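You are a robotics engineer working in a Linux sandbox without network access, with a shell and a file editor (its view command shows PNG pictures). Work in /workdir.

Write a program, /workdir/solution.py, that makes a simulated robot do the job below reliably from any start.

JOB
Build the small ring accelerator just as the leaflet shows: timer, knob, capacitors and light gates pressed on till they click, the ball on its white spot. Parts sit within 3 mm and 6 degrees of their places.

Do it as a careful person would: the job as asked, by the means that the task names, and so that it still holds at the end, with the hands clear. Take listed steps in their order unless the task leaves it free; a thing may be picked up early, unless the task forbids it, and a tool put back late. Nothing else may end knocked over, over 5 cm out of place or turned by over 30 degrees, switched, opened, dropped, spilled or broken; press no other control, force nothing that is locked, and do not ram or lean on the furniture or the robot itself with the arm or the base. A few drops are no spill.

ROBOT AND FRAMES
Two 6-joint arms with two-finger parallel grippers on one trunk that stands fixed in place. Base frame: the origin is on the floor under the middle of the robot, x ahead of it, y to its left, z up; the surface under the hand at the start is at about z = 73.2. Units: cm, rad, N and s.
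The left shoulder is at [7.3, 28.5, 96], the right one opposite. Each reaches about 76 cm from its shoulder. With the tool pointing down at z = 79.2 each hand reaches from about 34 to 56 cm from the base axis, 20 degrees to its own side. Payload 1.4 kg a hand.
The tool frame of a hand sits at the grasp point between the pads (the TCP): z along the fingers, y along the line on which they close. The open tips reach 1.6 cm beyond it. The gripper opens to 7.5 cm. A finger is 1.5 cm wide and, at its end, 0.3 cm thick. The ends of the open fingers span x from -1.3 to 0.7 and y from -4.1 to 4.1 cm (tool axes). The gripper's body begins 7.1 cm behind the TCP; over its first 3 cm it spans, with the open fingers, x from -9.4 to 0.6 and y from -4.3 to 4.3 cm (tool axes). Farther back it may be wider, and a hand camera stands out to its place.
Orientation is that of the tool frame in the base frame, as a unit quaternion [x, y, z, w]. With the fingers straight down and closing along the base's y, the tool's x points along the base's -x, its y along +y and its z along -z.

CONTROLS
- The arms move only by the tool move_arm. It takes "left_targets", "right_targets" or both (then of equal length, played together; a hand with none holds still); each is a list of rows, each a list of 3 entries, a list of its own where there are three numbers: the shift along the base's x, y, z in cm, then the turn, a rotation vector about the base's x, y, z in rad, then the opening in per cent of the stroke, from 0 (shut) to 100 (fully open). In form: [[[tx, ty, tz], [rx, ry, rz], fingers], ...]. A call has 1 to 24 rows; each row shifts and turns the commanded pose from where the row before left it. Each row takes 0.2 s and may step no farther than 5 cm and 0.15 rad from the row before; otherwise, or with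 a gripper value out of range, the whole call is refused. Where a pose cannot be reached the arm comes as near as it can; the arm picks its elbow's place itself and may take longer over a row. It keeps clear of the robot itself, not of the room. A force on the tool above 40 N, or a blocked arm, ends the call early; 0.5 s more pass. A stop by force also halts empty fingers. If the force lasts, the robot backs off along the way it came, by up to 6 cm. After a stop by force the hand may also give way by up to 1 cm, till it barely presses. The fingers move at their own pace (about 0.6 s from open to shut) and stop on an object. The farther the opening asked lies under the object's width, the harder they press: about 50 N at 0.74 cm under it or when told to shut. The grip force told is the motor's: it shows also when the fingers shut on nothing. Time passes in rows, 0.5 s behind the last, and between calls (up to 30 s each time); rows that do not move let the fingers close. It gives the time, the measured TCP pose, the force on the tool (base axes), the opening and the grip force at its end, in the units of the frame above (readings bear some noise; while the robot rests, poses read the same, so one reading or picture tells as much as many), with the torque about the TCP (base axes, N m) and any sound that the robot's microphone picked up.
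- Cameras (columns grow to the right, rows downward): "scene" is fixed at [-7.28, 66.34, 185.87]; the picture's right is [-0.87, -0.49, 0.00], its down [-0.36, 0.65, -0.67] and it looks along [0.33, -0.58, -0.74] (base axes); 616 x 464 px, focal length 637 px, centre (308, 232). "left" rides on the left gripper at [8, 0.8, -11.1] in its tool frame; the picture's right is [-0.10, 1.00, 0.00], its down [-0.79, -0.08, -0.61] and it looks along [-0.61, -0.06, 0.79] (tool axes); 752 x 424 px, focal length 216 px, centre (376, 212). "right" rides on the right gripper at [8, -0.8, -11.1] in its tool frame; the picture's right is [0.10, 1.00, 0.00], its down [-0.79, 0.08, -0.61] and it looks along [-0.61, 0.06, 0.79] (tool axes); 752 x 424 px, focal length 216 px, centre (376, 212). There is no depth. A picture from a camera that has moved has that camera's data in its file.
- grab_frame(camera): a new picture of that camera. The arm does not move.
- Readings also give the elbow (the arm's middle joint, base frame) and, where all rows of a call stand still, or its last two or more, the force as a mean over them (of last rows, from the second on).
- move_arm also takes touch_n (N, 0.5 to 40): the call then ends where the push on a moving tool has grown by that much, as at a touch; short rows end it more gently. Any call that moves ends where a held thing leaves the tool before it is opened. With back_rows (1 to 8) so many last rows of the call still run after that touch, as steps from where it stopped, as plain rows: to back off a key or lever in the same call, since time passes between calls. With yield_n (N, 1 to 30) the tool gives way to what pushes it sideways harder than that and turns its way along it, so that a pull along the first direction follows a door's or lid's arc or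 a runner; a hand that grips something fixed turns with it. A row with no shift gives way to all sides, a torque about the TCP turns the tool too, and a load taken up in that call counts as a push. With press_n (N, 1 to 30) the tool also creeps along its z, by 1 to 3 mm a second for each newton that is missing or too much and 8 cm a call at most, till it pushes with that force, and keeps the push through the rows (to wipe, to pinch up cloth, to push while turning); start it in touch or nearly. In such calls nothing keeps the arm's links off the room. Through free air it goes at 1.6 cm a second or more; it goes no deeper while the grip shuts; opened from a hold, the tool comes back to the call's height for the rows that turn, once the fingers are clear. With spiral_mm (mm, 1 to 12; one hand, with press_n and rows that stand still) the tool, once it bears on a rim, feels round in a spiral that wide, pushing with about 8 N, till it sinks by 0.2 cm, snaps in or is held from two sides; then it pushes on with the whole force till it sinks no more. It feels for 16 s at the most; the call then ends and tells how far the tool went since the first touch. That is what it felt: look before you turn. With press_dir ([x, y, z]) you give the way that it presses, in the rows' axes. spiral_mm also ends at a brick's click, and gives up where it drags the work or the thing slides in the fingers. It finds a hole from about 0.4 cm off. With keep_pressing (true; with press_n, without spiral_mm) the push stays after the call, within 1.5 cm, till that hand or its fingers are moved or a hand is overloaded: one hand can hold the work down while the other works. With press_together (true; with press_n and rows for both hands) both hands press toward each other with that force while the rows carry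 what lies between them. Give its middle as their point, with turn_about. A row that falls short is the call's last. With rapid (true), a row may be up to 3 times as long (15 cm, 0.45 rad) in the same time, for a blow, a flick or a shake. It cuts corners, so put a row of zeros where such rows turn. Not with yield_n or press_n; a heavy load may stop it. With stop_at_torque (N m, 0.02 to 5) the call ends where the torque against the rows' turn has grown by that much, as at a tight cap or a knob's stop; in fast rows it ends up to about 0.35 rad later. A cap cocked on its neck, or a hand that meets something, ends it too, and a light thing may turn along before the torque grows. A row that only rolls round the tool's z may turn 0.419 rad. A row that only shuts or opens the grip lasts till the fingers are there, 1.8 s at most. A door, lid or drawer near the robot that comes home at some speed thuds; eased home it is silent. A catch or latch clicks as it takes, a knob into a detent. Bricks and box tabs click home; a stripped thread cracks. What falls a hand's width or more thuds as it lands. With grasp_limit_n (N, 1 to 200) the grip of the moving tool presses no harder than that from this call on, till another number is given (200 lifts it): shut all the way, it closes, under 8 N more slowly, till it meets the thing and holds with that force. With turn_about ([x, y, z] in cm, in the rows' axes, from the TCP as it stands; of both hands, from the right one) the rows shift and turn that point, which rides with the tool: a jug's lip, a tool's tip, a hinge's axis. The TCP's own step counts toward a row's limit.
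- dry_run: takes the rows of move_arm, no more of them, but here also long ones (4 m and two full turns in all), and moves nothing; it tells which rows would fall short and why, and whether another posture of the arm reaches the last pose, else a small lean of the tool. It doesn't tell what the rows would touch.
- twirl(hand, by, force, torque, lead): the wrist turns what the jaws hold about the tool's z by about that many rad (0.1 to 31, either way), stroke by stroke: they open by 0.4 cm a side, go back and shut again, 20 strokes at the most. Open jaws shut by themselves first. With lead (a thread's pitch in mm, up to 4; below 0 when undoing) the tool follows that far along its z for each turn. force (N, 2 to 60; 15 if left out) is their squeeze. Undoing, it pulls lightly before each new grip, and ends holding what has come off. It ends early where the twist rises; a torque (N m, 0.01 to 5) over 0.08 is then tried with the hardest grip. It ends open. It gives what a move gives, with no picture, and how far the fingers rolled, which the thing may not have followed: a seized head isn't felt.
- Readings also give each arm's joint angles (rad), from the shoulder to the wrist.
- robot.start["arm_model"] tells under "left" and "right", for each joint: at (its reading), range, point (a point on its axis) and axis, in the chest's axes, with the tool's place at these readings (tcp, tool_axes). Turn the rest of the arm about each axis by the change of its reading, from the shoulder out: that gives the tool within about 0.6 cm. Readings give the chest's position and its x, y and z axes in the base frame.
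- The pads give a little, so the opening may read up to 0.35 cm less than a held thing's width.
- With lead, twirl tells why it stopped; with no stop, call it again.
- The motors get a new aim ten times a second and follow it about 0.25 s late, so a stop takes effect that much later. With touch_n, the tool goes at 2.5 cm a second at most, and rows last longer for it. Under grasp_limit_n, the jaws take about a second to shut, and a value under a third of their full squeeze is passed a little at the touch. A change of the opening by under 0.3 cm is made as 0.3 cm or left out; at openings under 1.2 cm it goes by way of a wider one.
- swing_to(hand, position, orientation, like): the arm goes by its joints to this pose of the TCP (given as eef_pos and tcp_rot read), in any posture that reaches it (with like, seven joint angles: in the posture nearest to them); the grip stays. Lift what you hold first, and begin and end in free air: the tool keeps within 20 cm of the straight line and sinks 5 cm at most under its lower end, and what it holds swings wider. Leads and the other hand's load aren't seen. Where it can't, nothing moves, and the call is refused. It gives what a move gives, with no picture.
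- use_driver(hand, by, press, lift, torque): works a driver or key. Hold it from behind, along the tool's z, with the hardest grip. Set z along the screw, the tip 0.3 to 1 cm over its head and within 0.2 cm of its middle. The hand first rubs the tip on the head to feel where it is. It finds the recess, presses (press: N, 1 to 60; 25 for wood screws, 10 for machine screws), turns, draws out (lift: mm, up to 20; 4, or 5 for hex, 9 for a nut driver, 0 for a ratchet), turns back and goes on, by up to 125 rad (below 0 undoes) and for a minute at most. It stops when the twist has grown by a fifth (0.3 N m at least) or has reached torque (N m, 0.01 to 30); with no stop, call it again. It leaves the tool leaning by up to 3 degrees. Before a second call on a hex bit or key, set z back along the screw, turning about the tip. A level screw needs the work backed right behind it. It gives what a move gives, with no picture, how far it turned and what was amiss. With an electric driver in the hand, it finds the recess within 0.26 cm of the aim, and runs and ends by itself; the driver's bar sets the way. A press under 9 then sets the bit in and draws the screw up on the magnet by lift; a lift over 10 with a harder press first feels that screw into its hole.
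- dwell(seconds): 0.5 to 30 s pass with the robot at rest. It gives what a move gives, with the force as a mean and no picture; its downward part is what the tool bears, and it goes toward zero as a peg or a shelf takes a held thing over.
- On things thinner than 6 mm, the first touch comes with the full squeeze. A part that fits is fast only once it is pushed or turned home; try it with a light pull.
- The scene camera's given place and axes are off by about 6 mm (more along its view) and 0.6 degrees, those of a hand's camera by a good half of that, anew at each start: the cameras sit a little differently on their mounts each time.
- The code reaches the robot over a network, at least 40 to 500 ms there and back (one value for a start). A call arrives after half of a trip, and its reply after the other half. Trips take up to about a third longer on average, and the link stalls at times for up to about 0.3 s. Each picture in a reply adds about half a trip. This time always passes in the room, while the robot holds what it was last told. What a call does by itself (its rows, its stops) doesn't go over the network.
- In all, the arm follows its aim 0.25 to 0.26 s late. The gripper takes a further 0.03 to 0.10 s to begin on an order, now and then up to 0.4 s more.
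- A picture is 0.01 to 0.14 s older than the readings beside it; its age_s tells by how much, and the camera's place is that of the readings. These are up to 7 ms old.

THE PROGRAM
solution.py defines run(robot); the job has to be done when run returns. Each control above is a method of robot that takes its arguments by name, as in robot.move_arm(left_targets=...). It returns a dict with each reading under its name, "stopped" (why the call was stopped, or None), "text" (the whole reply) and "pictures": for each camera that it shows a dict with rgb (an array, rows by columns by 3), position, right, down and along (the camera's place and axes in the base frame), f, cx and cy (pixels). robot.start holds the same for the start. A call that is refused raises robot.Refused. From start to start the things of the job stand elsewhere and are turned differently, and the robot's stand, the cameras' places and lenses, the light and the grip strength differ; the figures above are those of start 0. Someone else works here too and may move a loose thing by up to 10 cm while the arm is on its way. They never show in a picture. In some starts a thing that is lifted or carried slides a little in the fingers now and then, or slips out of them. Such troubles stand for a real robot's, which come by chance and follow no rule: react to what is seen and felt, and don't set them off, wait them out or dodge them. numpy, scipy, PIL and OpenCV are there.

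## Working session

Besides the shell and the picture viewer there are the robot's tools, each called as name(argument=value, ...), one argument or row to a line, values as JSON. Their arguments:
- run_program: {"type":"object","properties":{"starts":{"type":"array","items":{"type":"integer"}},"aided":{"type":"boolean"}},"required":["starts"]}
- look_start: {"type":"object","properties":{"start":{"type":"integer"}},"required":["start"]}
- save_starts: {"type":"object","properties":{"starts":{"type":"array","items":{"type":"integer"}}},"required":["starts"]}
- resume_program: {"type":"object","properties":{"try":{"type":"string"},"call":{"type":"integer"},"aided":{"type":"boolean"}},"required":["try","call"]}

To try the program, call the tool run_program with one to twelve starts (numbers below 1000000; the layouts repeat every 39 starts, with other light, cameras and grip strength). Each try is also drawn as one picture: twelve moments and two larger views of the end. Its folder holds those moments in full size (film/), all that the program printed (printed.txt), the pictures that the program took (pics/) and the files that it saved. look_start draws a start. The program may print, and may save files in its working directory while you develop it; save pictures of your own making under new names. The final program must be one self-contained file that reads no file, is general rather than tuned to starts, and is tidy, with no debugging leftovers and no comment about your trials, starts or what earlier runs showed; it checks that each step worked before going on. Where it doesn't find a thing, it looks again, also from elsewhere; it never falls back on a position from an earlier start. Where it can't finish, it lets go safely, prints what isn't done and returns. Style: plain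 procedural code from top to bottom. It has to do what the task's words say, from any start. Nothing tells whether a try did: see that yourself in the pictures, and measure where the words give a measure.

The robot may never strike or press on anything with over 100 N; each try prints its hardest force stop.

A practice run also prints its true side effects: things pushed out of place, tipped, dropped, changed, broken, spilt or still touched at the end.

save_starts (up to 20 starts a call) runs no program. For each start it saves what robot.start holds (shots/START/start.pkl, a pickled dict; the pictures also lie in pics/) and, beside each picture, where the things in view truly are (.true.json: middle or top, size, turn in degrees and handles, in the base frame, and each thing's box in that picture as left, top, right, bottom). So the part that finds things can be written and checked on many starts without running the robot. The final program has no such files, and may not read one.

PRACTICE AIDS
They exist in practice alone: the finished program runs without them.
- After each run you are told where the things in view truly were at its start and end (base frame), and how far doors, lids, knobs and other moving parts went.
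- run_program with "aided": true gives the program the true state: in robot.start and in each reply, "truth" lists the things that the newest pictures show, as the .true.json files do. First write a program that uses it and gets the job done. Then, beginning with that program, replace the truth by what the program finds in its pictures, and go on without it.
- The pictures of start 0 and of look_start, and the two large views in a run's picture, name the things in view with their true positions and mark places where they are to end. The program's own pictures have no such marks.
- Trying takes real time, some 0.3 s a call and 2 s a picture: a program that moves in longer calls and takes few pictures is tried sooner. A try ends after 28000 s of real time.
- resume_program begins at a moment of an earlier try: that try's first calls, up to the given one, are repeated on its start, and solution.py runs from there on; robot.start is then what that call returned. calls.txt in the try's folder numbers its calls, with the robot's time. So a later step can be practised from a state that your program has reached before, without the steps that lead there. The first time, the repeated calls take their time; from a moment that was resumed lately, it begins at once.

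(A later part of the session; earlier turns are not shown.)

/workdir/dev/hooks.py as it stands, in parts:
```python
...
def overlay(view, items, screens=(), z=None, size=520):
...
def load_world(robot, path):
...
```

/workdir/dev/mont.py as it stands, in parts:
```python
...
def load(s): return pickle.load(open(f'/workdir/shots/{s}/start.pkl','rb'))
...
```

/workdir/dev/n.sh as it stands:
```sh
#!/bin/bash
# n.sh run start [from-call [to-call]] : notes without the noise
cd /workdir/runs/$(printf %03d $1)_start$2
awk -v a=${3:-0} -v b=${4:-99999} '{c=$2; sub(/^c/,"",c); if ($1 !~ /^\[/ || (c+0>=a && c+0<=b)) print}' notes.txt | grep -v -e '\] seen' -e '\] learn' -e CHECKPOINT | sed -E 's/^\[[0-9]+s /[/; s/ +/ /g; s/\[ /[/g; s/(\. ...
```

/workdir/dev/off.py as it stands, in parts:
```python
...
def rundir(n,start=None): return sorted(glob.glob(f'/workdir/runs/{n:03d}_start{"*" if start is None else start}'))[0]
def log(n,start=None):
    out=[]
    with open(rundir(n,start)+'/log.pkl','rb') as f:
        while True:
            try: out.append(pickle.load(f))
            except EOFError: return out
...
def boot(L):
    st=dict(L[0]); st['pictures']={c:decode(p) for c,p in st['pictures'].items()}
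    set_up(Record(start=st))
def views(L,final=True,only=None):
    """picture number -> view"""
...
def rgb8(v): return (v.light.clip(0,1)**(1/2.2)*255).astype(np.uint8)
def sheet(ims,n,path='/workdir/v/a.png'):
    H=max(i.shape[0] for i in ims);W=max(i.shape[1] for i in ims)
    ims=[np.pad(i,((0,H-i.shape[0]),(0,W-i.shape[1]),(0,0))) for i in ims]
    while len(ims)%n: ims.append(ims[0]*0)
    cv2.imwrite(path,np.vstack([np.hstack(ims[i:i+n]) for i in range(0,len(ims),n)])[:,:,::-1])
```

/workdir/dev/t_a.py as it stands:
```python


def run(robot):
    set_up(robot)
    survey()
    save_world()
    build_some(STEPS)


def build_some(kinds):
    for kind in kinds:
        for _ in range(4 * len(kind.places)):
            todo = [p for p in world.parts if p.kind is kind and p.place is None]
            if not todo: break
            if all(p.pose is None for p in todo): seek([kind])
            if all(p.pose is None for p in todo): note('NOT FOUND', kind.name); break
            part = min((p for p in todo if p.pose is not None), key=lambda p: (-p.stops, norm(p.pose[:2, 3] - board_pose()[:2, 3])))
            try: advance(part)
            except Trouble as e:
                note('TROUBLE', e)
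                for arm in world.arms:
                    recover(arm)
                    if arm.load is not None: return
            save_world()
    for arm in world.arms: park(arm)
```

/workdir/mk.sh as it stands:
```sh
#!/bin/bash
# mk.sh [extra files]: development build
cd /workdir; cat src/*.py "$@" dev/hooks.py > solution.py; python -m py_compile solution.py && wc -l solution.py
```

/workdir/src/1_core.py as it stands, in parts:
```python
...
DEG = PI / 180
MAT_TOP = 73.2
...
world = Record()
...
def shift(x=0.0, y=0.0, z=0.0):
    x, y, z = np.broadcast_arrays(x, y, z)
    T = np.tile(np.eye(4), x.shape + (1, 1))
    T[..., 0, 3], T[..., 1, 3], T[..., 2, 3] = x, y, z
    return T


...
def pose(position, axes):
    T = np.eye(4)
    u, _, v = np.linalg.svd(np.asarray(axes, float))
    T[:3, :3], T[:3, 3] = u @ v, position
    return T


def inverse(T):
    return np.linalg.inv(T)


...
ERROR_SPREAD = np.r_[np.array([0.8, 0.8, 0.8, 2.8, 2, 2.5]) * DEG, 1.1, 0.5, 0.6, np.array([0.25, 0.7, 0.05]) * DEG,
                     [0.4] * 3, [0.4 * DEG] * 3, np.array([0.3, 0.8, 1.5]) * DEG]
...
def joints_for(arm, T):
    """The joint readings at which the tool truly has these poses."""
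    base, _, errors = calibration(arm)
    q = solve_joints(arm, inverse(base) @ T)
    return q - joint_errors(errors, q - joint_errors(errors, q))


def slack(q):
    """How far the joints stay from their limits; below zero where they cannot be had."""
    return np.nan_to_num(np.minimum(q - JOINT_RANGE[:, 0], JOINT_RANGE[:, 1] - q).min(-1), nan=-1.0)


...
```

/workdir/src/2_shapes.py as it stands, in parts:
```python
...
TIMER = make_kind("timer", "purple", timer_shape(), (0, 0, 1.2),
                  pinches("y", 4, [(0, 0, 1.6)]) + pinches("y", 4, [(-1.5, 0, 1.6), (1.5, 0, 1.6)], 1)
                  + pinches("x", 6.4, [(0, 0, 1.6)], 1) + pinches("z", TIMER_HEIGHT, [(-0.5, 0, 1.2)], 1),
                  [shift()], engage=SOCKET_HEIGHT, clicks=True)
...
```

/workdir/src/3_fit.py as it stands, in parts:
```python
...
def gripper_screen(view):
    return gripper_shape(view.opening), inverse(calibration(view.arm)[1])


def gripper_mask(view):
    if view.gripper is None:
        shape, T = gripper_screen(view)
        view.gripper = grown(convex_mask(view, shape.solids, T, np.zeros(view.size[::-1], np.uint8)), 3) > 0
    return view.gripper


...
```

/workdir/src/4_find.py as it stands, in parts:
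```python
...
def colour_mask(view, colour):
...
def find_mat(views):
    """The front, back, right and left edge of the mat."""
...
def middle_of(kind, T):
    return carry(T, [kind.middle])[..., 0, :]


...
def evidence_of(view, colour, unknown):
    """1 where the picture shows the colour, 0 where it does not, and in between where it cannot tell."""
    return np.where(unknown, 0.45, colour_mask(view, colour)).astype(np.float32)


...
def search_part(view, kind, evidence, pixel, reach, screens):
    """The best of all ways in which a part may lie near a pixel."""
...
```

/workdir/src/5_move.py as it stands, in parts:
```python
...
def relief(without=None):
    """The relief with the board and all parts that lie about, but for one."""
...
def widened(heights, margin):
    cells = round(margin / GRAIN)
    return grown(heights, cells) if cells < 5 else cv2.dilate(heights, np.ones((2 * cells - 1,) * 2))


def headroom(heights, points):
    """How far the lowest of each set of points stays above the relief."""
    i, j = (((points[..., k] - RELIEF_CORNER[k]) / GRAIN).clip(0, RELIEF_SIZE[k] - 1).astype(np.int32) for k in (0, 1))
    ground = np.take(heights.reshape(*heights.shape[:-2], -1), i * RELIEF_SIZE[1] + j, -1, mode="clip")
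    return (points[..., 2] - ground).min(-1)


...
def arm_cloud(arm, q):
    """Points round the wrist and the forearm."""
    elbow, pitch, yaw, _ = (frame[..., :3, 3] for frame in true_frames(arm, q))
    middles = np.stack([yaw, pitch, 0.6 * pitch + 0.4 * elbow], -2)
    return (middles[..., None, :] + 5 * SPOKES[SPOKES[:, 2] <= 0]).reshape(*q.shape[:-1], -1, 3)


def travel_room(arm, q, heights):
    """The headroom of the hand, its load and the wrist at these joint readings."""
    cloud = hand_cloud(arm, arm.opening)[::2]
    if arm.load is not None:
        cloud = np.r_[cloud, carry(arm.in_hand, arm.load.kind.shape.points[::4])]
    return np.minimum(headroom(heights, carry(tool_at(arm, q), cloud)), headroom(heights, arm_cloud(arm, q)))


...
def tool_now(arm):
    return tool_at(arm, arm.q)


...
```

```bash
cd /workdir && ls runs; for s in 7 0 6 16; do echo "== $s"; dev/n.sh 10 $s | grep -E 'MOVE|TROUBLE|END|NOT FOUND|Error|  check' | cut -c1-150 | head -90; done
```

```text
002_start1
003_start4
004_start4
005_start4
006_start4
007_start0
007_start1
007_start2
007_start3
008_start0
008_start15
008_start16
008_start19
008_start5
008_start6
008_start7
008_start8
009_start7
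010_start0
010_start16
010_start6
010_start7
== 7
[c51 p23] MOVE timer right [38.8 -69.1 74.2] 4.0 1.0 to [41.1 -23.7 74.2 ] True 0.9 [-0.0 0. -1. ]
[c53 p24] MOVE timer right [45.2 -70.1 74.2] 6.4 1.0 to [31.9 -60.5 73.2] False 5.3 [0.2 -0.1 -0.9]
[c55 p25] MOVE timer right [42.5 -68.7 74.6] 4.0 1.0 to [41.1 -23.7 74.2 ] True 1.5 [0. 0. -1.]
[c55 p25] TROUBLE no free way leads there
[c55 p25] MOVE timer right [42.5 -68.7 74.6] 4.0 1.0 to [41.1 -23.7 74.2 ] True 1.9 [0. 0. -1.]
[c55 p25] TROUBLE no free way leads there
[c55 p25] MOVE capacitor right [59.1 -43.8 74.1] 4.0 1.0 to [33.3 -59.6 74.3 ] False 8.0 [0.3 0.0 -0.9]
[c55 p25] TROUBLE no free way leads there
[c55 p25] MOVE capacitor right [59.1 -43.8 74.1] 4.0 1.0 to [33.3 -59.6 74.3 ] False 8.0 [0.3 0.0 -0.9]
[c55 p25] TROUBLE no free way leads there
[c55 p25] MOVE capacitor right [59.1 -43.8 74.1] 3.4 1.0 to [32.7 -61.9 74.3 ] False 8.4 [0.0 -0. -1. ]
[c55 p25] TROUBLE no free way leads there
[c55 p25] MOVE capacitor right [59.1 -43.8 74.1] 3.4 1.0 to [32.7 -61.9 74.3 ] False 8.4 [0.0 -0. -1. ]
[c55 p25] TROUBLE no free way leads there
[c55 p25] MOVE capacitor right [59.1 -43.8 74.1] 4.0 1.0 to [33.3 -59.6 74.3 ] False 8.5 [0.3 0.0 -0.9]
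[c55 p25] TROUBLE no free way leads there
[c55 p25] MOVE capacitor right [59.1 -43.8 74.1] 4.0 1.0 to [33.3 -59.6 74.3 ] False 8.5 [0.3 0.0 -0.9]
[c55 p25] TROUBLE no free way leads there
[c55 p25] MOVE capacitor right [59.1 -43.8 74.1] 4.0 1.0 to [33.3 -59.6 74.3 ] False 8.6 [0.3 0.0 -0.9]
[c55 p25] TROUBLE no free way leads there
[c55 p25] MOVE capacitor right [59.1 -43.8 74.1] 4.0 1.0 to [33.3 -59.6 74.3 ] False 8.6 [0.3 0.0 -0.9]
[c55 p25] TROUBLE no free way leads there
[c55 p25] MOVE knob right [46.5 -45.7 74.0] 1.9 1.0 to [41. -25.6 76.7] True 0.9 [0. -0. -1.]
[c55 p25] TROUBLE no free way leads there
[c55 p25] MOVE knob right [46.5 -45.7 74.0] 1.9 1.0 to [41. -25.6 76.7] True 0.9 [0. -0. -1.]
[c55 p25] TROUBLE no free way leads there
[c55 p25] MOVE knob right [46.5 -45.7 74.0] 1.9 1.0 to [41. -25.6 76.7] True 1.5 [0. -0. -1.]
[c55 p25] TROUBLE no free way leads there
[c55 p25] MOVE knob right [46.5 -45.7 74.0] 1.9 1.0 to [41. -25.6 76.7] True 1.5 [0. -0. -1.]
[c55 p25] TROUBLE no free way leads there
[c55 p25] MOVE blue coil right [29.0 -49.8 75.1] 4.6 1.0 to [49.1 -24.2 74.2 ] True 0.4 [-0.0 0.1 -0.9]
[c55 p25] TROUBLE no free way leads there
[c55 p25] MOVE blue coil right [29.0 -49.8 75.1] 4.6 1.0 to [49.1 -24.2 74.2 ] True 1.0 [-0.0 0.1 -0.9]
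[c55 p25] TROUBLE no free way leads there
[c55 p25] MOVE blue coil right [29.0 -49.8 75.1] 4.6 1.0 to [49.1 -24.2 74.2 ] True 1.6 [-0.0 0.1 -0.9]
[c55 p25] TROUBLE no free way leads there
[c55 p25] MOVE blue coil right [29.0 -49.8 75.1] 4.6 1.0 to [49.1 -24.2 74.2 ] True 1.8 [-0.0 0.4 -0.8]
[c55 p25] TROUBLE no free way leads there
[c55 p25] MOVE orange coil right [41.9 -52.8 75.1] 4.6 1.0 to [33.1 -23.1 74.2 ] True 0.4 [-0.1 0.0 -0.9]
[c55 p25] TROUBLE no free way leads there
[c55 p25] MOVE orange coil right [41.9 -52.8 75.1] 4.6 1.0 to [33.1 -23.1 74.2 ] True 1.0 [-0.1 0.0 -0.9]
[c55 p25] TROUBLE no free way leads there
[c55 p25] MOVE orange coil right [41.9 -52.8 75.1] 4.6 1.0 to [33.1 -23.1 74.2 ] True 1.6 [-0.1 0.0 -0.9]
[c55 p25] TROUBLE no free way leads there
[c55 p25] MOVE orange coil right [41.9 -52.8 75.1] 4.6 1.0 to [33.1 -23.1 74.2 ] True 2.2 [-0.1 0.0 -0.9]
[c55 p25] TROUBLE no free way leads there
[c55 p25] MOVE track curve left [43.9 5.0 74.3] 3.2 1.0 to [36.2 -12.6 74.2 ] True 0.9 [0. -0. -1.]
[c55 p25] TROUBLE no free way leads there
[c55 p25] MOVE track curve right [43.9 5.0 74.3] 3.2 1.0 to [34.7 -33.9 74.2 ] True 1.1 [0.0 0.1 -0.9]
[c55 p25] TROUBLE no free way leads there
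[c55 p25] MOVE track curve left [43.9 5.0 74.3] 3.2 1.0 to [36.2 -12.6 74.2 ] True 1.5 [0. -0. -1.]
[c55 p25] TROUBLE no free way leads there
[c55 p25] MOVE track curve left [43.9 5.0 74.3] 3.2 1.0 to [36.2 -12.6 74.2 ] True 1.5 [0. -0. -1.]
[c55 p25] TROUBLE no free way leads there
[c55 p25] MOVE track curve left [43.9 5.0 74.3] 3.2 1.0 to [36.2 -12.6 74.2 ] True 1.6 [0. -0. -1.]
[c55 p25] TROUBLE no free way leads there
[c55 p25] MOVE track curve right [43.9 5.0 74.3] 3.2 1.0 to [34.7 -33.9 74.2 ] True 1.7 [0.0 0.1 -0.9]
[c55 p25] TROUBLE no free way leads there
[c55 p25] MOVE track curve right [43.9 5.0 74.3] 3.2 1.0 to [47.5 -13.4 74.2 ] True 1.8 [0.0 0.1 -0.9]
[c55 p25] TROUBLE no free way leads there
[c55 p25] MOVE track curve left [43.9 5.0 74.3] 3.2 1.0 to [36.2 -12.6 74.2 ] True 2.0 [-0.0 -0.1 -0.9]
[c55 p25] TROUBLE no free way leads there
[c55 p25] MOVE track curve left [43.9 5.0 74.3] 3.2 1.0 to [36.2 -12.6 74.2 ] True 2.1 [0. -0. -1.]
[c55 p25] TROUBLE no free way leads there
[c55 p25] MOVE track curve left [43.9 5.0 74.3] 3.2 1.0 to [36.2 -12.6 74.2 ] True 2.1 [0. -0. -1.]
[c55 p25] TROUBLE no free way leads there
[c55 p25] MOVE track curve left [43.9 5.0 74.3] 3.2 1.0 to [36.2 -12.6 74.2 ] True 2.2 [0. -0. -1.]
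[c55 p25] TROUBLE no free way leads there
[c55 p25] MOVE track curve right [43.9 5.0 74.3] 3.2 1.0 to [34.7 -33.9 74.2 ] True 2.3 [0.0 0.1 -0.9]
[c55 p25] TROUBLE no free way leads there
[c55 p25] MOVE track curve right [43.9 5.0 74.3] 3.2 1.0 to [47.5 -13.4 74.2 ] True 2.4 [0.0 0.1 -0.9]
[c55 p25] TROUBLE no free way leads there
[c55 p25] MOVE track curve left [43.9 5.0 74.3] 3.2 1.0 to [36.2 -12.6 74.2 ] True 2.6 [-0.0 -0.1 -0.9]
[c55 p25] TROUBLE no free way leads there
[c55 p25] MOVE track curve left [43.9 5.0 74.3] 3.2 1.0 to [36.2 -12.6 74.2 ] True 2.7 [0. -0. -1.]
[c55 p25] TROUBLE no free way leads there
[c55 p25] MOVE track curve left [43.9 5.0 74.3] 3.2 1.0 to [36.2 -12.6 74.2 ] True 2.7 [0. -0. -1.]
[c55 p25] TROUBLE no free way leads there
[c55 p25] MOVE lock clip left [47.2 16.5 74.3] 1.2 1.0 to [30.8 -17.9 74.7] True 1.3 [-0.1 0. -0.9]
[c55 p25] TROUBLE no free way leads there
[c55 p25] MOVE lock clip left [47.2 16.5 74.3] 1.2 1.0 to [30.8 -17.9 74.7] True 1.3 [-0.1 0. -0.9]
[c55 p25] TROUBLE no free way leads there
[c55 p25] MOVE lock clip left [47.2 16.5 74.3] 1.4 1.0 to [42.2 -8.0 74.7] True 1.5 [0.0 0.1 -0.9]
[c55 p25] TROUBLE no free way leads there
[c55 p25] MOVE lock clip left [47.2 16.5 74.3] 1.4 1.0 to [42.2 -8.0 74.7] True 1.5 [0.0 0.1 -0.9]
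[c55 p25] TROUBLE no free way leads there
[c55 p25] MOVE lock clip left [47.2 16.5 74.3] 1.2 1.0 to [30.8 -17.9 74.7] True 1.9 [-0.1 0. -0.9]
[c55 p25] TROUBLE no free way leads there
[c55 p25] MOVE lock clip left [47.2 16.5 74.3] 1.2 1.0 to [30.8 -17.9 74.7] True 1.9 [-0.1 0. -0.9]
[c55 p25] TROUBLE no free way leads there
== 0
[c50 p23] MOVE timer right [41.0 -66.9 74.2] 4.0 1.0 to [40.4 -33.8 74.2 ] True 0.8 [0.0 0. -1. ]
[c86 p30] MOVE capacitor right [33.0 -74.0 73.9] 4.0 1.0 to [23.9 -56.6 74.3 ] False 8.0 [-0.0 -0.1 -0.9]
[c95 p32] TROUBLE no free way leads there
[c95 p32] TROUBLE in recovery no free way leads there
[c95 p32] END cpu 20.5
== 6
[c50 p23] MOVE timer right [44.9 -40.1 74.2] 4.0 1.0 to [35.0 -7.2 74.2 ] True 0.8 [0.0 0. -1. ]
[c82 p28] MOVE capacitor right [41.7 -30.6 74.0] 4.0 1.0 to [36.9 -51.6 74.3 ] False 7.6 [0. -0.0 -1. ]
[c104 p31] MOVE capacitor right [35.4 -52.5 74.3 ] 4.0 1.0 to [44.7 -42.5 73.2] False 5.3 [0.5 0.3 -0.7]
[c127 p34] MOVE capacitor right [45.9 -42.7 74.9 ] 2.2 1.0 to [35.5 0.3 74.2 ] True 0.5 [-0. -0. -1.]
[c194 p43] MOVE capacitor right [43.2 -53.3 74.1] 4.0 1.0 to [44.1 -33.6 74.3] False 7.6 [-0. 0. -1.]
[c218 p46] MOVE capacitor right [44.1 -35.3 74.3 ] 4.0 1.0 to [45.9 -38.9 73.2] False 5.3 [-0. 0.6 -0.7]
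[c241 p49] MOVE capacitor right [46.2 -38.6 74.9 ] 2.2 1.0 to [34.4 -14.8 74.2 ] True 0.5 [0. 0. -1.]
[c289 p56] MOVE knob right [54.2 -6.3 74.0] 1.9 1.0 to [34.8 -9.1 76.7] True 1.1 [0.1 -0.1 -0.9]
ValueError: cannot convert float NaN to integer
[c291 p57] END cpu 27.5
== 16
[c49 p23] MOVE timer right [53.2 -15.2 74.1] 4.0 1.0 to [44.4 6.1 74.2 ] True 2.7 [0.0 0.1 -0.9]
[c82 p28] MOVE capacitor right [45.5 -27.8 74.2 ] 4.0 1.0 to [31.9 -12.7 73.2] False 4.6 [0.0 0.7 -0.7]
[c89 p30] TROUBLE the part is not between the fingers
[c92 p30] MOVE capacitor right [45.5 -27.5 74.1] 4.0 1.0 to [31.9 -12.7 73.2] False 4.6 [0.0 0.7 -0.7]
[c98 p32] TROUBLE the part is not between the fingers
[c101 p32] MOVE capacitor right [45.5 -27.4 74.2 ] 4.0 1.0 to [31.9 -12.7 73.2] False 5.2 [0.0 0.7 -0.7]
[c108 p34] TROUBLE the part is not between the fingers
[c111 p34] MOVE capacitor right [45.5 -27.5 74.2 ] 4.0 1.0 to [31.9 -12.7 73.2] False 5.2 [0.0 0.7 -0.7]
[c117 p36] TROUBLE the part is not between the fingers
[c120 p36] MOVE capacitor right [45.5 -27.5 74.1] 4.0 1.0 to [31.9 -12.7 73.2] False 5.1 [0.0 0.7 -0.6]
[c126 p38] TROUBLE the part is not between the fingers
[c129 p38] MOVE capacitor right [45.5 -27.7 74.2] 4.0 1.0 to [31.9 -12.7 73.2] False 4.8 [0.0 0.7 -0.6]
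[c135 p40] TROUBLE the part is not between the fingers
[c138 p40] MOVE capacitor right [45.5 -27.5 74.2] 4.0 1.0 to [31.9 -12.7 73.2] False 5.5 [0.0 0.7 -0.6]
[c144 p42] TROUBLE the part is not between the fingers
[c147 p42] MOVE capacitor right [45.5 -27.6 74.2] 4.0 1.0 to [31.9 -12.7 73.2] False 5.4 [0.0 0.7 -0.6]
[c153 p44] TROUBLE the part is not between the fingers
[c156 p44] MOVE knob left [27.5 -21.2 74.0] 1.9 1.0 to [46.4 6.1 76.7] True 1.1 [-0.1 -0.1 -0.9]
[c160 p45] MOVE knob right [27.6 -21.4 74.0] 1.9 1.0 to [46.4 6.1 76.7] True 1.1 [-0.0 -0.1 -0.9]
[c168 p47] TROUBLE the part is not between the fingers
[c171 p47] MOVE knob right [27.4 -21.2 74.0] 1.9 1.0 to [46.4 6.1 76.7] True 1.1 [-0.0 -0.1 -0.9]
[c177 p49] TROUBLE the part is not between the fingers
[c180 p49] MOVE knob left [27.4 -21.3 74.0] 1.9 1.0 to [46.4 6.1 76.7] True 1.5 [-0.1 -0.1 -0.9]
[c184 p50] MOVE blue coil right [41.0 -15.5 75.1 ] 4.6 1.0 to [31.5 -12.4 73.2] False 3.6 [-0. -0. -1.]
[c206 p53] MOVE blue coil left [31.6 -12.1 75.2 ] 4.6 1.0 to [44.4 14.1 74.2 ] True 0.6 [-0. 0. -1.]
[c213 p54] TROUBLE the fingers have met something
[c216 p54] MOVE blue coil left [31.7 -12.3 75.1] 4.6 1.0 to [44.4 14.1 74.2 ] True 1.2 [0. -0.0 -1. ]
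[c250 p59] MOVE orange coil right [46.8 -36.7 75.1] 4.6 1.0 to [38. -17.3 73.2] False 3.6 [-0. 0. -1.]
[c273 p62] MOVE orange coil right [38.1 -17.2 75.2 ] 4.6 1.0 to [44.5 -1.8 74.2 ] True 0.6 [0. 0. -1.]
[c303 p67] MOVE track curve left [29.4 31.2 74.1] 3.2 1.0 to [33.8 11.7 74.2 ] True 0.7 [0. -0.0 -1. ]
[c403 p80] TROUBLE the part does not go onto its place
[c420 p81] MOVE track curve right [34.5 -15.0 74.4 ] 3.2 1.0 to [33.8 0.4 74.2 ] True 0.9 [0. 0. -1.]
[c536 p94] TROUBLE the part does not go onto its place
[c553 p95] MOVE track curve right [38.2 -17.2 74.4 ] 3.2 1.0 to [33.8 0.4 74.2 ] True 0.4 [0. 0.1 -0.9]
[c590 p100] MOVE track curve left [47.1 38.3 74.3 ] 3.2 1.0 to [33.7 11.7 74.2 ] True 0.4 [-0.0 0.1 -0.9]
[c621 p105] MOVE track curve left [39.5 39.5 74.2] 3.2 1.0 to [55.0 11.8 74.2 ] True 1.4 [0.0 -0.1 -0.9]
[c659 p110] MOVE track curve left [59.6 42.6 74.3] 3.2 1.0 to [35.3 -15.4 73.2 ] False 6.0 [0.0 0.1 -0.9]
[c684 p113] MOVE track curve right [34.6 -15.2 74.4 ] 3.2 1.0 to [55.2 0.4 74.2 ] True 2.9 [0.2 0.2 -0.9]
[c732 p120] MOVE lock clip left [39.9 24.7 74.3] 1.2 1.0 to [28.8 5.9 74.7] True 0.9 [-0.1 0.0 -0.9]
[c761 p125] MOVE lock clip left [51.6 25.5 74.3] 1.2 1.0 to [39.4 16.7 74.7] True 0.9 [0.0 0.1 -0.9]
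[c795 p130] MOVE lock clip left [32.0 42.0 74.2] 1.2 1.0 to [49.4 16.7 74.7] True 1.4 [-0.3 0.0 -0.9]
[c823 p135] MOVE lock clip left [51.4 54.5 74.2] 1.4 1.0 to [39.5 -4.6 74.7] True 1.5 [-0. 0.0 -1. ]
[c825 p136] TROUBLE a pose lies out of reach
[c827 p136] MOVE lock clip left [52.3 55.4 74.5] 1.4 1.0 to [39.5 -4.6 74.7] True 1.5 [0. -0. -1.]
[c864 p141] MOVE lock clip left [44.4 59.1 74.3] 1.4 1.0 to [49.5 -4.6 74.7] True 3.1 [0.3 0.0 -0.9]
[c897 p146] MOVE lock clip left [66.9 55. 74.1] 1.4 1.0 to [33.5 -14.5 73.2] False 7.6 [0.5 0.5 -0.6]
[c921 p149] MOVE lock clip right [33.9 -15.2 74.4 ] 1.2 1.0 to [33.5 -14.5 73.2] False 8.0 [0. 0. -1.]
[c944 p152] MOVE lock clip left [33.5 -14.4 74.4 ] 1.2 1.0 to [60.4 5.8 74.7] True 4.0 [-0. -0.5 -0.8]
[c983 p157] MOVE light gate right [62.9 -15.4 73.7] 3.4 1.0 to [30.5 -11.3 73.2] False 5.5 [0.6 0.1 -0.7]
[c1007 p160] MOVE light gate left [30.4 -11.1 74.9] 3.4 1.0 to [41.1 -1.9 76.7] True 1.1 [0. -0. -1.]
[c1041 p168] TROUBLE the part does not go onto its place
[c1056 p169] MOVE light gate left [33.6 -14.6 74.9] 3.4 1.0 to [48.0 13.9 76.7] True 1.1 [-0. -0. -1.]
[c1184 p182] TROUBLE the part does not go onto its place
[c1201 p183] MOVE light gate right [33.5 -14.5 74.9] 3.4 1.0 to [41.0 -1.9 76.7] True 1.4 [0. 0. -1.]
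[c1331 p196] TROUBLE the part does not go onto its place
[c1347 p197] MOVE light gate right [33.4 -14.2 74.9] 3.4 1.0 to [41.0 -1.9 76.7] True 1.4 [0. -0. -1.]
[c1454 p210] TROUBLE the part does not go onto its place
[c1470 p211] MOVE light gate right [33.6 -14.1 74.9] 1.3 1.0 to [41.0 -1.9 76.7] True 1.6 [-0. -0. -1.]
[c1587 p224] TROUBLE the part does not go onto its place
[c1605 p225] MOVE light gate right [33.7 -14.3 74.9] 3.4 1.0 to [41.0 -1.9 76.7] True 2.0 [0. 0. -1.]
[c1614 p228] TROUBLE a pose lies out of reach
[c1630 p229] MOVE light gate right [33.4 -14.3 74.9] 3.4 1.0 to [41.1 -1.9 76.7] True 2.0 [0. -0. -1.]
[c1741 p242] TROUBLE the part does not go onto its place
[c1757 p243] MOVE ball right [51.8 -27.7 73.8] 1.4 1.0 to [48.1 -1.8 77.4] True 2.8 [-0. 0. -1.]
[c1759 p244] MOVE ball right [51.9 -28.0 73.8] 1.4 1.0 to [48.1 -1.8 77.4] True 3.4 [0. -0. -1.]
[c1792 p249] END cpu 119.2
```

```bash
cd /workdir && ./mk.sh dev/t_a.py && ls runs/010_start7/cp | head -3; ls runs/010_start0/cp; dev/n.sh 10 7 0 55 | grep -v 'no free way' | grep -v MOVE | tail -22; cat > dev/t3.py <<'E'
from off import *
L=log(10,7); boot(L)
load_world(None, rundir(10,7)+'/cp/0055.pkl')
arm=world.arms[1]; print(arm.q, tool_now(arm)[:3,3], tool_now(arm)[:3,2], world.mat, [s[:2,3] for s in world.spools], world.leaflet[:2,3])
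heights = np.maximum(widened(relief(), 1.4), MAT_TOP + 4)
start, rises = tool_now(arm), (0, 1.5, 3, 4.5, 6, 8, 12, 18, 25)
q = joints_for(arm, shift(z=rises) @ start); print(slack(q), travel_room(arm,np.nan_to_num(q),heights))
print(headroom(heights, arm_cloud(arm,q)))
print(world.arms[0].q, world.arms[0].parked)
E
cd dev && python t3.py
```

```text
2006 solution.py
0051.pkl
0053.pkl
0055.pkl
0050.pkl
0082.pkl
[c53 p24] recheck capacitor False 0.8 1.1 [-0.6 1.3 -0.6 0.1 -0.2 0.0]
[c53 p24] recheck green disc False 0.8 1.0 [-0.8 0.9 0.0 -0.1 0.1 4.6]
[c53 p24] recheck timer True 0.0 0.0 [15.1 4.7 1.1 -0.2 -0.4 -0.9]
[c55 p25] recheck light gate False 0.3 0.4 [12.9 -10.8 -0.6 -0.2 0.6 -3.2]
[c55 p25] recheck timer True 0.3 0.4 [-7.4 13.2 1.6 -1.3 0.0 -0.3]
 File "solution.py", line 1982, in run
 try: _run(Logged(robot))
 ~~~~^^^^^^^^^^^^^^^
 File "solution.py", line 1916, in run
 build_some(STEPS)
 ~~~~~~~~~~^^^^^^^
 File "solution.py", line 1934, in build_some
 for arm in world.arms: park(arm)
 ~~~~^^^^^
 File "solution.py", line 1377, in park
 drive(arm, tool_at(arm, np.r_[-0.9, TUCKED]))
 ~~~~~^^^^^^^^^^^^^^^^^^^^^^^^^^^^^^^^^^^^^^^^
 File "solution.py", line 1370, in drive
 for leg in route(arm, goal):
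 ~~~~~^^^^^^^^^^^
 File "solution.py", line 1351, in route

[-0.81  1.39  0.34  1.17  1.46 -0.23] [ 44.29 -69.65  78.22] [ 0.27 -0.12 -0.96] (np.float64(22.25), np.float64(60.25), np.float64(-73.75), np.float64(24.75)) [array([ 77.5, -63.5]), array([79., 18.])] [ 66.5 -27. ]
[-0.02 -1.   -1.   -1.   -1.   -1.   -1.   -1.   -1.  ] [-0.74 41.21 41.21 41.21 41.21 41.21 41.21 41.21 41.21]
[13.21   nan   nan   nan   nan   nan   nan   nan   nan]
[-0.9   0.01  1.55  1.25  1.57  0.01] True/workdir/solution.py:1154: RuntimeWarning: invalid value encountered in cast
  i, j = (((points[..., k] - RELIEF_CORNER[k]) / GRAIN).clip(0, RELIEF_SIZE[k] - 1).astype(np.int32) for k in (0, 1))
```

```bash
cd /workdir && cat > dev/t3.py <<'E'
from off import *
L=log(10,7); boot(L)
V=views(L,only=[23,24,25])
for n,v in V.items():
    print(n,[ (t['name'],t.get('middle'),t.get('turn'),t.get('tilt')) if 0 else t for t in v.truth if 'timer' in str(t.get('name'))])
sheet([rgb8(V[n])[::-1,::-1] for n in (24,25)],1)
E
cd dev && python t3.py; grep -E 'c5[35] .*seen' ../runs/010_start7/notes.txt | head
```

```text
23 []
24 []
25 []
[165s c53 p24] seen timer [ 45.26 -70.11  74.24] 0.96 0.74
[175s c55 p25] seen timer [ 42.5  -68.78  74.64] 0.68 0.61
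[176s c55 p25] seen timer [ 42.5  -68.78  74.64] 0.68 0.61
[176s c55 p25] seen timer [ 42.5  -68.78  74.64] 0.68 0.61
```

View /workdir/v/a.png

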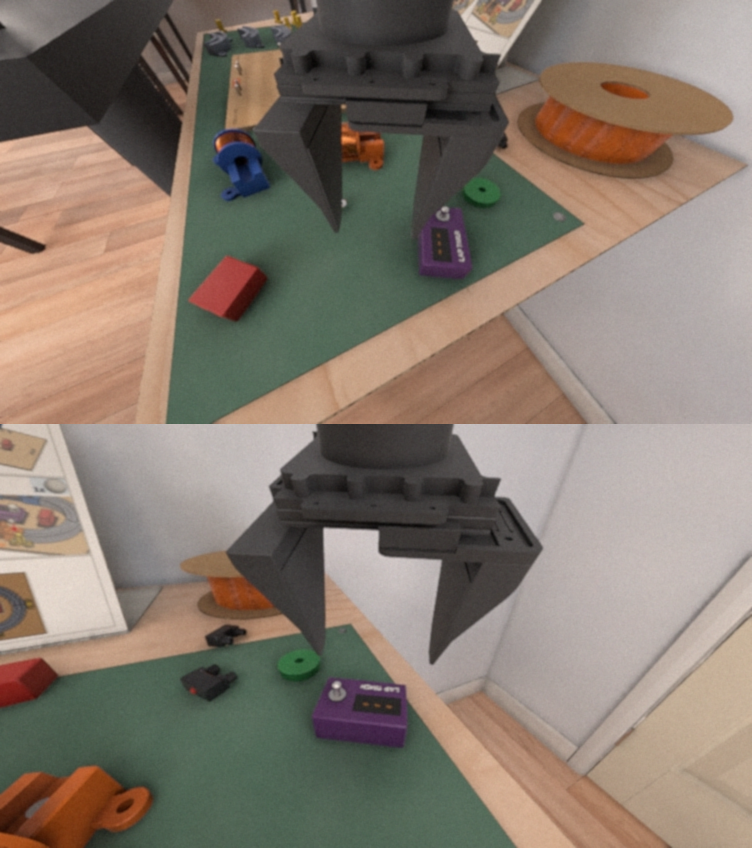

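```bash
cd /workdir && cat > dev/t3.py <<'E'
from off import *
L=log(10,7); boot(L)
V=views(L,only=[23,24,25])
print(V[25].truth[:2])
for n,v in V.items():
    print(n,v.call,v.q, [t for t in v.truth if 'imer' in str(t)])
    print(L[v.call-1]['right_joint angles'], L[v.call-1]['text'][-300:] if n==25 else '')
E
cd dev && python t3.py
```

```text
[{'name': 'ring board', 'centre': [40.9, -23.8, 74.7], 'size': [35.2, 25.6, 2.9], 'yaw': -94.0, 'tilt': 0, 'foot_top_z': [73.2, 76.1]}, {'name': 'track curve', 'centre': [26.8, 6.2, 74.5], 'size': [5.0, 15.2, 2.6], 'yaw': -8.0, 'tilt': 0, 'foot_top_z': [73.2, 75.8]}]
23 51 [-0.93  0.79  1.17  1.05  1.54 -0.09] []
[-0.925, 0.787, 0.0, 1.169, 1.051, 1.546, -0.087] 
24 53 [-0.79  1.1   0.81  1.27  1.57 -1.78] []
[-0.794, 1.098, 0.0, 0.815, 1.265, 1.569, -1.78] 
25 55 [-0.82  1.39  0.34  1.16  1.46 -0.23] []
[-0.815, 1.391, 0.0, 0.337, 1.166, 1.463, -0.229] : 7.4
right_finger_force: 0.1
right_joint angles: [-0.815, 1.391, 0.0, 0.337, 1.166, 1.463, -0.229]
right_elbow: [25.21, -50.39, 100.72]
right joints allow a turn about the tool's z of: [2.269, -1.745]
chest position: [0.0, -0.01, 96.0]
chest axes: [[1.0, 0.0, 0.0], [0.0, 1.0, 0.0], [0.0, 0.0, 1.0]]
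```

```bash
cd /workdir && cat > dev/t3.py <<'E'
from off import *
L=log(10,7); boot(L)
load_world(None, rundir(10,7)+'/cp/0053.pkl')
V=views(L,only=[23,24,25])
print(world.state[21:42]/ERROR_SPREAD, np.sqrt(np.diag(world.doubt))[21:42]/ERROR_SPREAD)
timer=[p for p in world.parts if p.kind is TIMER][0]
ims=[]
for n in (24,25):
    v=V[n]; back=inverse(v.pose)
    ev=evidence_of(v,'purple',gripper_mask(v))
    ys,xs=np.nonzero(colour_mask(v,'purple')); px=np.array([np.median(xs),np.median(ys)])
    best=None
    for dz in (-3,-2,-1,0,1,2,3):
        v2=Record(**vars(v)); v2.pose=shift(z=dz)@v.pose
        f=search_part(v2,TIMER,ev,px,8,[gripper_screen(v)])
        print(n,dz,f.match,f.score,middle_of(TIMER,f.pose))
    ims.append(overlay(v,[(p.kind.shape,back@p.pose) for p in world.parts if p.pose is not None and p.pose[1,3]<-48],z=1.5))
sheet(ims,1)
E
cd dev && python t3.py
```

```text
[ 0.55  0.88  0.19 -0.92  0.42 -1.05 -0.65  0.26  0.15  0.06 -1.95  0.03  0.14  0.07 -0.19  0.06 -0.39 -0.25 -0.34 -0.28  0.56] [0.66 0.34 0.45 0.09 0.05 0.11 0.75 0.71 0.22 0.33 0.2  1.   0.15 0.1  0.12 0.17 0.44 0.53 0.47 0.79 0.73]
24 -3 0.4346713423728943 0.5682684051341244 [ 43.04 -71.33  74.3 ]
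24 -2 0.5230701565742493 0.6588734177360889 [ 43.91 -70.76  74.16]
24 -1 0.6025018692016602 0.7212050955881412 [ 44.74 -70.63  74.23]
24 0 0.7381881475448608 0.9599894960714845 [ 45.25 -70.13  74.24]
24 1 0.7790917158126831 0.9949331795203281 [ 45.45 -70.02  74.89]
24 2 0.8090503215789795 0.96365292841883 [ 46.11 -69.85  74.67]
24 3 0.6962647438049316 0.8041500124637401 [ 46.61 -69.25  74.35]Traceback (most recent call last):
  File "/workdir/dev/t3.py", line 16, in <module>
    print(n,dz,f.match,f.score,middle_of(TIMER,f.pose))
               ^^^^^^^
AttributeError: 'NoneType' object has no attribute 'match'
```

View /workdir/v/a.png

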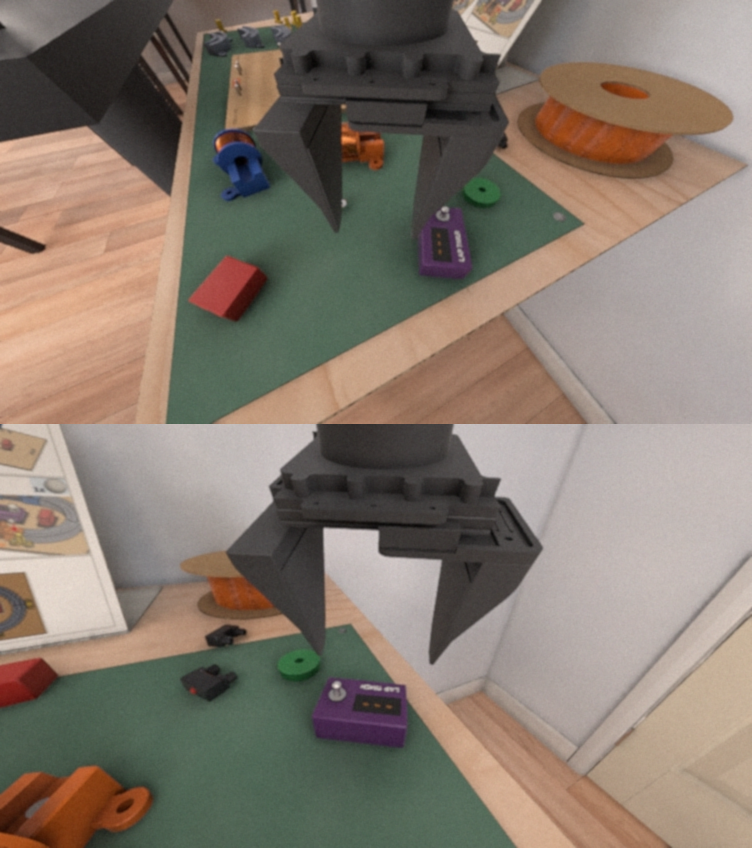

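```bash
cd /workdir && cat > dev/t3.py <<'E'
from off import *
np.set_printoptions(precision=1, linewidth=220)
U=np.r_[[DEG]*6,[1]*3,[DEG]*3,[1]*3,[DEG]*6]
for r,s in [(8,0),(8,5),(8,6),(8,7),(8,8),(8,15),(8,16),(8,19),(10,0),(10,6),(10,7),(10,16)]:
    L=log(r,s); x=[e for e in L if 'state' in e][-1]['state']
    print(r,s,'L',(x[:21]/U)[np.r_[0:12,18:21]],'R',(x[21:42]/U)[np.r_[0:12,18:21]])
E
cd dev && python t3.py; cat t.py; grep -h -i 'mat' ../runs/008_start*/notes.txt | head
```

```text
8 0 L [ 0.2 -0.  -0.5  1.2  2.1  2.4  0.2 -0.1 -0.4  0.1 -0.7 -0.  -0.2 -0.3 -1.3] R [ 0.2  0.3  0.  -1.6 -0.1 -0.9 -0.2  0.1 -0.1 -0.1 -0.8  0.  -0.2 -0.2  0.1]
8 5 L [ 0.1  0.  -0.  -0.3 -1.9 -0.9  0.1  0.1 -0.2  0.2 -0.9 -0.  -0.1  0.3 -1.2] R [ 0.1  0.2  0.2  0.1  1.6  2.7 -0.1 -0.1 -0.3  0.1 -0.9  0.  -0.1 -0.3  0.9]
8 6 L [-0.1  0.4  0.3  0.9  0.2 -0.1  0.5  0.  -0.1  0.2 -1.6  0.   0.1 -0.  -0.6] R [ 0.3  0.3  0.4 -2.7 -0.1  0.8 -0.5 -0.   0.  -0.1 -1.3  0.  -0.   0.   0.5]
8 7 L [-0.   0.3 -0.2  1.6  0.4 -1.5  0.7 -0.2 -0.3  0.3 -1.3  0.  -0.1  0.2 -0.1] R [ 0.3  0.7  0.1 -2.6  0.8 -2.6 -0.8  0.2  0.1 -0.  -1.3  0.  -0.2 -0.2  0.9]
8 8 L [ 0.2 -0.4 -0.3  2.3  0.4  0.6 -0.4  0.1 -0.3  0.2 -0.5 -0.   0.  -0.2 -0.2] R [-0.1  0.1  0.3  3.1 -0.4  2.2  0.4 -0.1 -0.3 -0.1 -1.1 -0.   0.1  0.3  0.6]
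8 15 L [ 0.3 -0.5 -0.2 -2.5  2.7  3.9 -0.4 -0.1 -0.4  0.4 -1.1 -0.  -0.1  0.3 -0.2] R [ 0.2  0.4 -0.2 -1.3 -0.9 -1.3  0.4  0.1  0.  -0.1 -0.4  0.  -0.3 -0.5 -0. ]
8 16 L [ 0.1  0.3 -0.4  4.1 -0.2  1.   0.2  0.1 -0.5 -0.1 -0.8 -0.  -0.1 -0.4  0.2] R [ 0.2 -0.8 -0.1  2.   0.8  0.7 -0.2 -0.1 -0.7 -0.3 -0.7  0.   0.   0.4  0.5]
8 19 L [-0.   0.4 -0.2  2.8  1.3 -1.8  0.5 -0.1 -0.3 -0.  -1.1  0.  -0.1 -0.1 -0.8] R [ 0.3  0.6  0.  -0.5  0.7  1.2 -0.5  0.1 -0.1 -0.  -1.   0.  -0.2 -0.7 -0.6]
10 0 L [ 0.3 -0.2 -0.4  1.   2.1  2.3  0.2 -0.1 -0.4  0.2 -0.7 -0.  -0.2 -0.1 -1.1] R [ 0.3  0.3  0.1 -1.6 -0.1 -0.9 -0.2  0.1 -0.1 -0.1 -0.8  0.  -0.1 -0.5  0.3]
10 6 L [-0.   0.4  0.4  0.9  0.3 -0.   0.5  0.1 -0.1  0.1 -1.6  0.   0.  -0.1 -0.4] R [ 0.4  0.4  0.2 -2.4  0.   0.9 -0.5 -0.1 -0.1 -0.  -1.3  0.  -0.  -0.1  1.1]
10 7 L [ 0.   0.4 -0.2  1.7  0.2 -1.4  0.7 -0.1 -0.3  0.3 -1.4 -0.  -0.1  0.2 -0.7] R [ 0.4  0.7  0.2 -2.6  0.8 -2.6 -0.7  0.1  0.1  0.  -1.4  0.  -0.1 -0.2  0.8]
10 16 L [ 0.2 -0.6 -0.6  4.6 -0.2  1.1  0.4  0.2 -0.8  0.1 -0.5 -0.   0.4 -0.6  1.4] R [ 0.2 -0.3 -0.3  2.1  0.9  0.6 -0.4 -0.2 -0.6 -0.3 -0.6  0.   0.1 -0.2 -0. ]
from off import *
import time
NAMES={'track curve':'track curve','lock clip':'lock clip','running ball':'ball','light gate':'light gate','film capacitor':'capacitor','orange coil stage':'orange coil','blue coil stage':'blue coil'}
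S.note=lambda *a:None
ims=[]
for s in map(int,sys.argv[1:]):
    L=log(8,s); boot(L); V=list(views(L).values()); V=V[-8:]+V[:-8]; world.board_known=True; t=time.time()
    world.mat=find_mat(V); world.leaflet,world.spools=find_fixtures(V); world.fixed=fixed_relief()
    m=np.array(world.mat); print(s,m[[1,3]]-m[[0,2]],'leaf',world.leaflet[:2,3]-[m[1],m[2:].mean()],round(np.arctan2(world.leaflet[1,0],world.leaflet[0,0])/DEG),'spools',world.spools[0][:2,3]-m[[1,2]],world.spools[1][:2,3]-m[[1,3]],round(time.time()-t,1))
    world.parts=[Record(kind=k,pose=None) for k in STEPS+[DISC] for _ in k.places or [0]]
    tt=[]
    for k in [BLUE_COIL,ORANGE_COIL,TIMER,CAPACITOR,CURVE,CLIP,DISC,GATE,KNOB,BALL]:
        t=time.time(); collect(V,k); tt.append(round(time.time()-t,1))
    for p in world.parts:
        if p.kind is CAPACITOR and p.pose is not None:
            for v in V: note_print(v,p)
    b=[t for t in L[0]['truth'] if t['name']=='ring board'][0]; TB=shift(*b['centre'][:2],BOARD_TOP)@turn('z',b['yaw']*DEG)@inverse(board_pose())
    tr=[t for e in L for t in e.get('truth',[])]; out=[]
    for p in world.parts:
        if p.pose is None: out.append(p.kind.name[:5]+':MISSING'); continue
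        c=carry(TB@p.pose,[(lambda a:(a.min(0)+a.max(0))/2)(np.concatenate(p.kind.shape.solids))])[0]
        d=min([norm(np.array(t['centre'])-c) for t in tr if NAMES.get(t['name'])==p.kind.name]+[9])
        out.append(f"{p.kind.name[-5:]}:{p.match:.2f}/{d:.1f}/{p.pose[2,2]:.0f}"+(f"/{p.top_known:.1f}" if p.kind is CAPACITOR else ''))
    print('  ',' '.join(out),tt)
    row=[]
    for p in world.parts:
        if p.pose is None or p.kind in (CURVE,CLIP): continue
        def q(v):
            m=middle_of(p.kind,inverse(v.pose)@p.pose); px=project(v,m)
            return norm(m) if m[2]>4 and inside(v,px,15) and not gripper_mask(v)[int(px[1]),int(px[0])] else 999
        v=min(V,key=q); row.append(cv2.resize(overlay(v,[(p.kind.shape,inverse(v.pose)@p.pose)]),(170,170)))
    ims+=row+[row[0]*0]*(10-len(row))
sheet(ims,10)
```

```bash
cd /workdir && cat > dev/t3.py <<'E'
from off import *
S.note=lambda *a:None
np.set_printoptions(precision=1, linewidth=220)
for s in (0,5,6,7,8,15,16,19):
    L=log(8,s); boot(L); V=list(views(L).values()); world.board_known=True
    m=np.array(find_mat(V)); b=[t for t in L[0]['truth'] if t['name']=='ring board'][0]
    print(s,m,m[[1,3]]-m[[0,2]],b['centre'],b['yaw'],world.state[-3:]*[1,1,57.3], m-np.repeat(world.state[-3:-1],2))
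print(sorted({t['name'] for e in L for t in e.get('truth',[])}))
print([t for t in L[0]['truth'] if 'mat' in t['name']])
E
cd dev && python t3.py; python - <<'E'
import json,glob
for f in sorted(glob.glob('/workdir/shots/*/pics/*scene*.true.json'))[:3]:
    d=json.load(open(f)); 
    d=d if isinstance(d,list) else d.get('things',d)
    print(f,[ (t['name']) for t in d])
E
```

```text
0 [ 17.2  55.8 -83.8  14.8] [38.5 98.5] [40.1, -34.0, 74.7] -93.0 [ 40.5 -33.9 -92.9] [-23.2  15.3 -49.9  48.6]
5 [ 26.2  65.2 -69.2  29.2] [39.  98.5] [46.2, -19.5, 74.7] -90.0 [ 45.9 -19.8 -90.5] [-19.6  19.4 -49.4  49.1]
6 [ 17.2  55.8 -58.8  39.8] [38.5 98.5] [34.8, -7.5, 74.7] -94.0 [ 35.   -7.2 -94. ] [-17.8  20.7 -51.5  47. ]
7 [ 22.2  60.2 -73.8  24.8] [38.  98.5] [40.9, -23.8, 74.7] -94.0 [ 41.1 -23.7 -94.3] [-18.9  19.1 -50.   48.5]
8 [ 15.8  54.2 -48.8  49.8] [38.5 98.5] [33.0, -9.7, 74.7] -86.0 [ 31.9  -9.6 -85.7] [-16.1  22.4 -39.2  59.3]
15 [ 27.8  66.2 -68.8  30.8] [38.5 99.5] [46.7, -19.3, 74.7] -90.0 [ 47.7 -18.9 -89.9] [-20.   18.5 -49.9  49.6]
16 [ 25.8  63.8 -39.2  60.2] [38.  99.5] [45.6, 6.4, 74.7] 0.0 [44.4  6.2  0.6] [-18.7  19.3 -45.4  54.1]
19 [ 16.8  55.2 -78.8  20.2] [38.5 99. ] [33.4, -29.7, 74.7] -91.0 [ 33.2 -29.6 -90.9] [-16.4  22.1 -49.1  49.9]
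['blue coil stage', 'film capacitor', 'light gate', 'lock clip', 'orange coil stage', 'ring board', 'running ball', 'track curve']
[]
/workdir/shots/0/pics/000_scene.true.json ['ring board', 'track curve', 'track curve', 'track curve', 'track curve', 'orange coil stage', 'blue coil stage', 'lock clip', 'lock clip', 'lock clip', 'lock clip', 'lock clip', 'lock clip', 'running ball', 'light gate', 'light gate']
/workdir/shots/1/pics/000_scene.true.json ['ring board', 'track curve', 'track curve', 'track curve', 'track curve', 'orange coil stage', 'blue coil stage', 'lock clip', 'lock clip', 'lock clip', 'lock clip', 'lock clip', 'lock clip', 'running ball', 'light gate', 'light gate']
/workdir/shots/10/pics/000_scene.true.json ['ring board', 'track curve', 'track curve', 'track curve', 'track curve', 'orange coil stage', 'blue coil stage', 'lock clip', 'lock clip', 'lock clip', 'lock clip', 'lock clip', 'lock clip', 'running ball', 'light gate', 'light gate']
```

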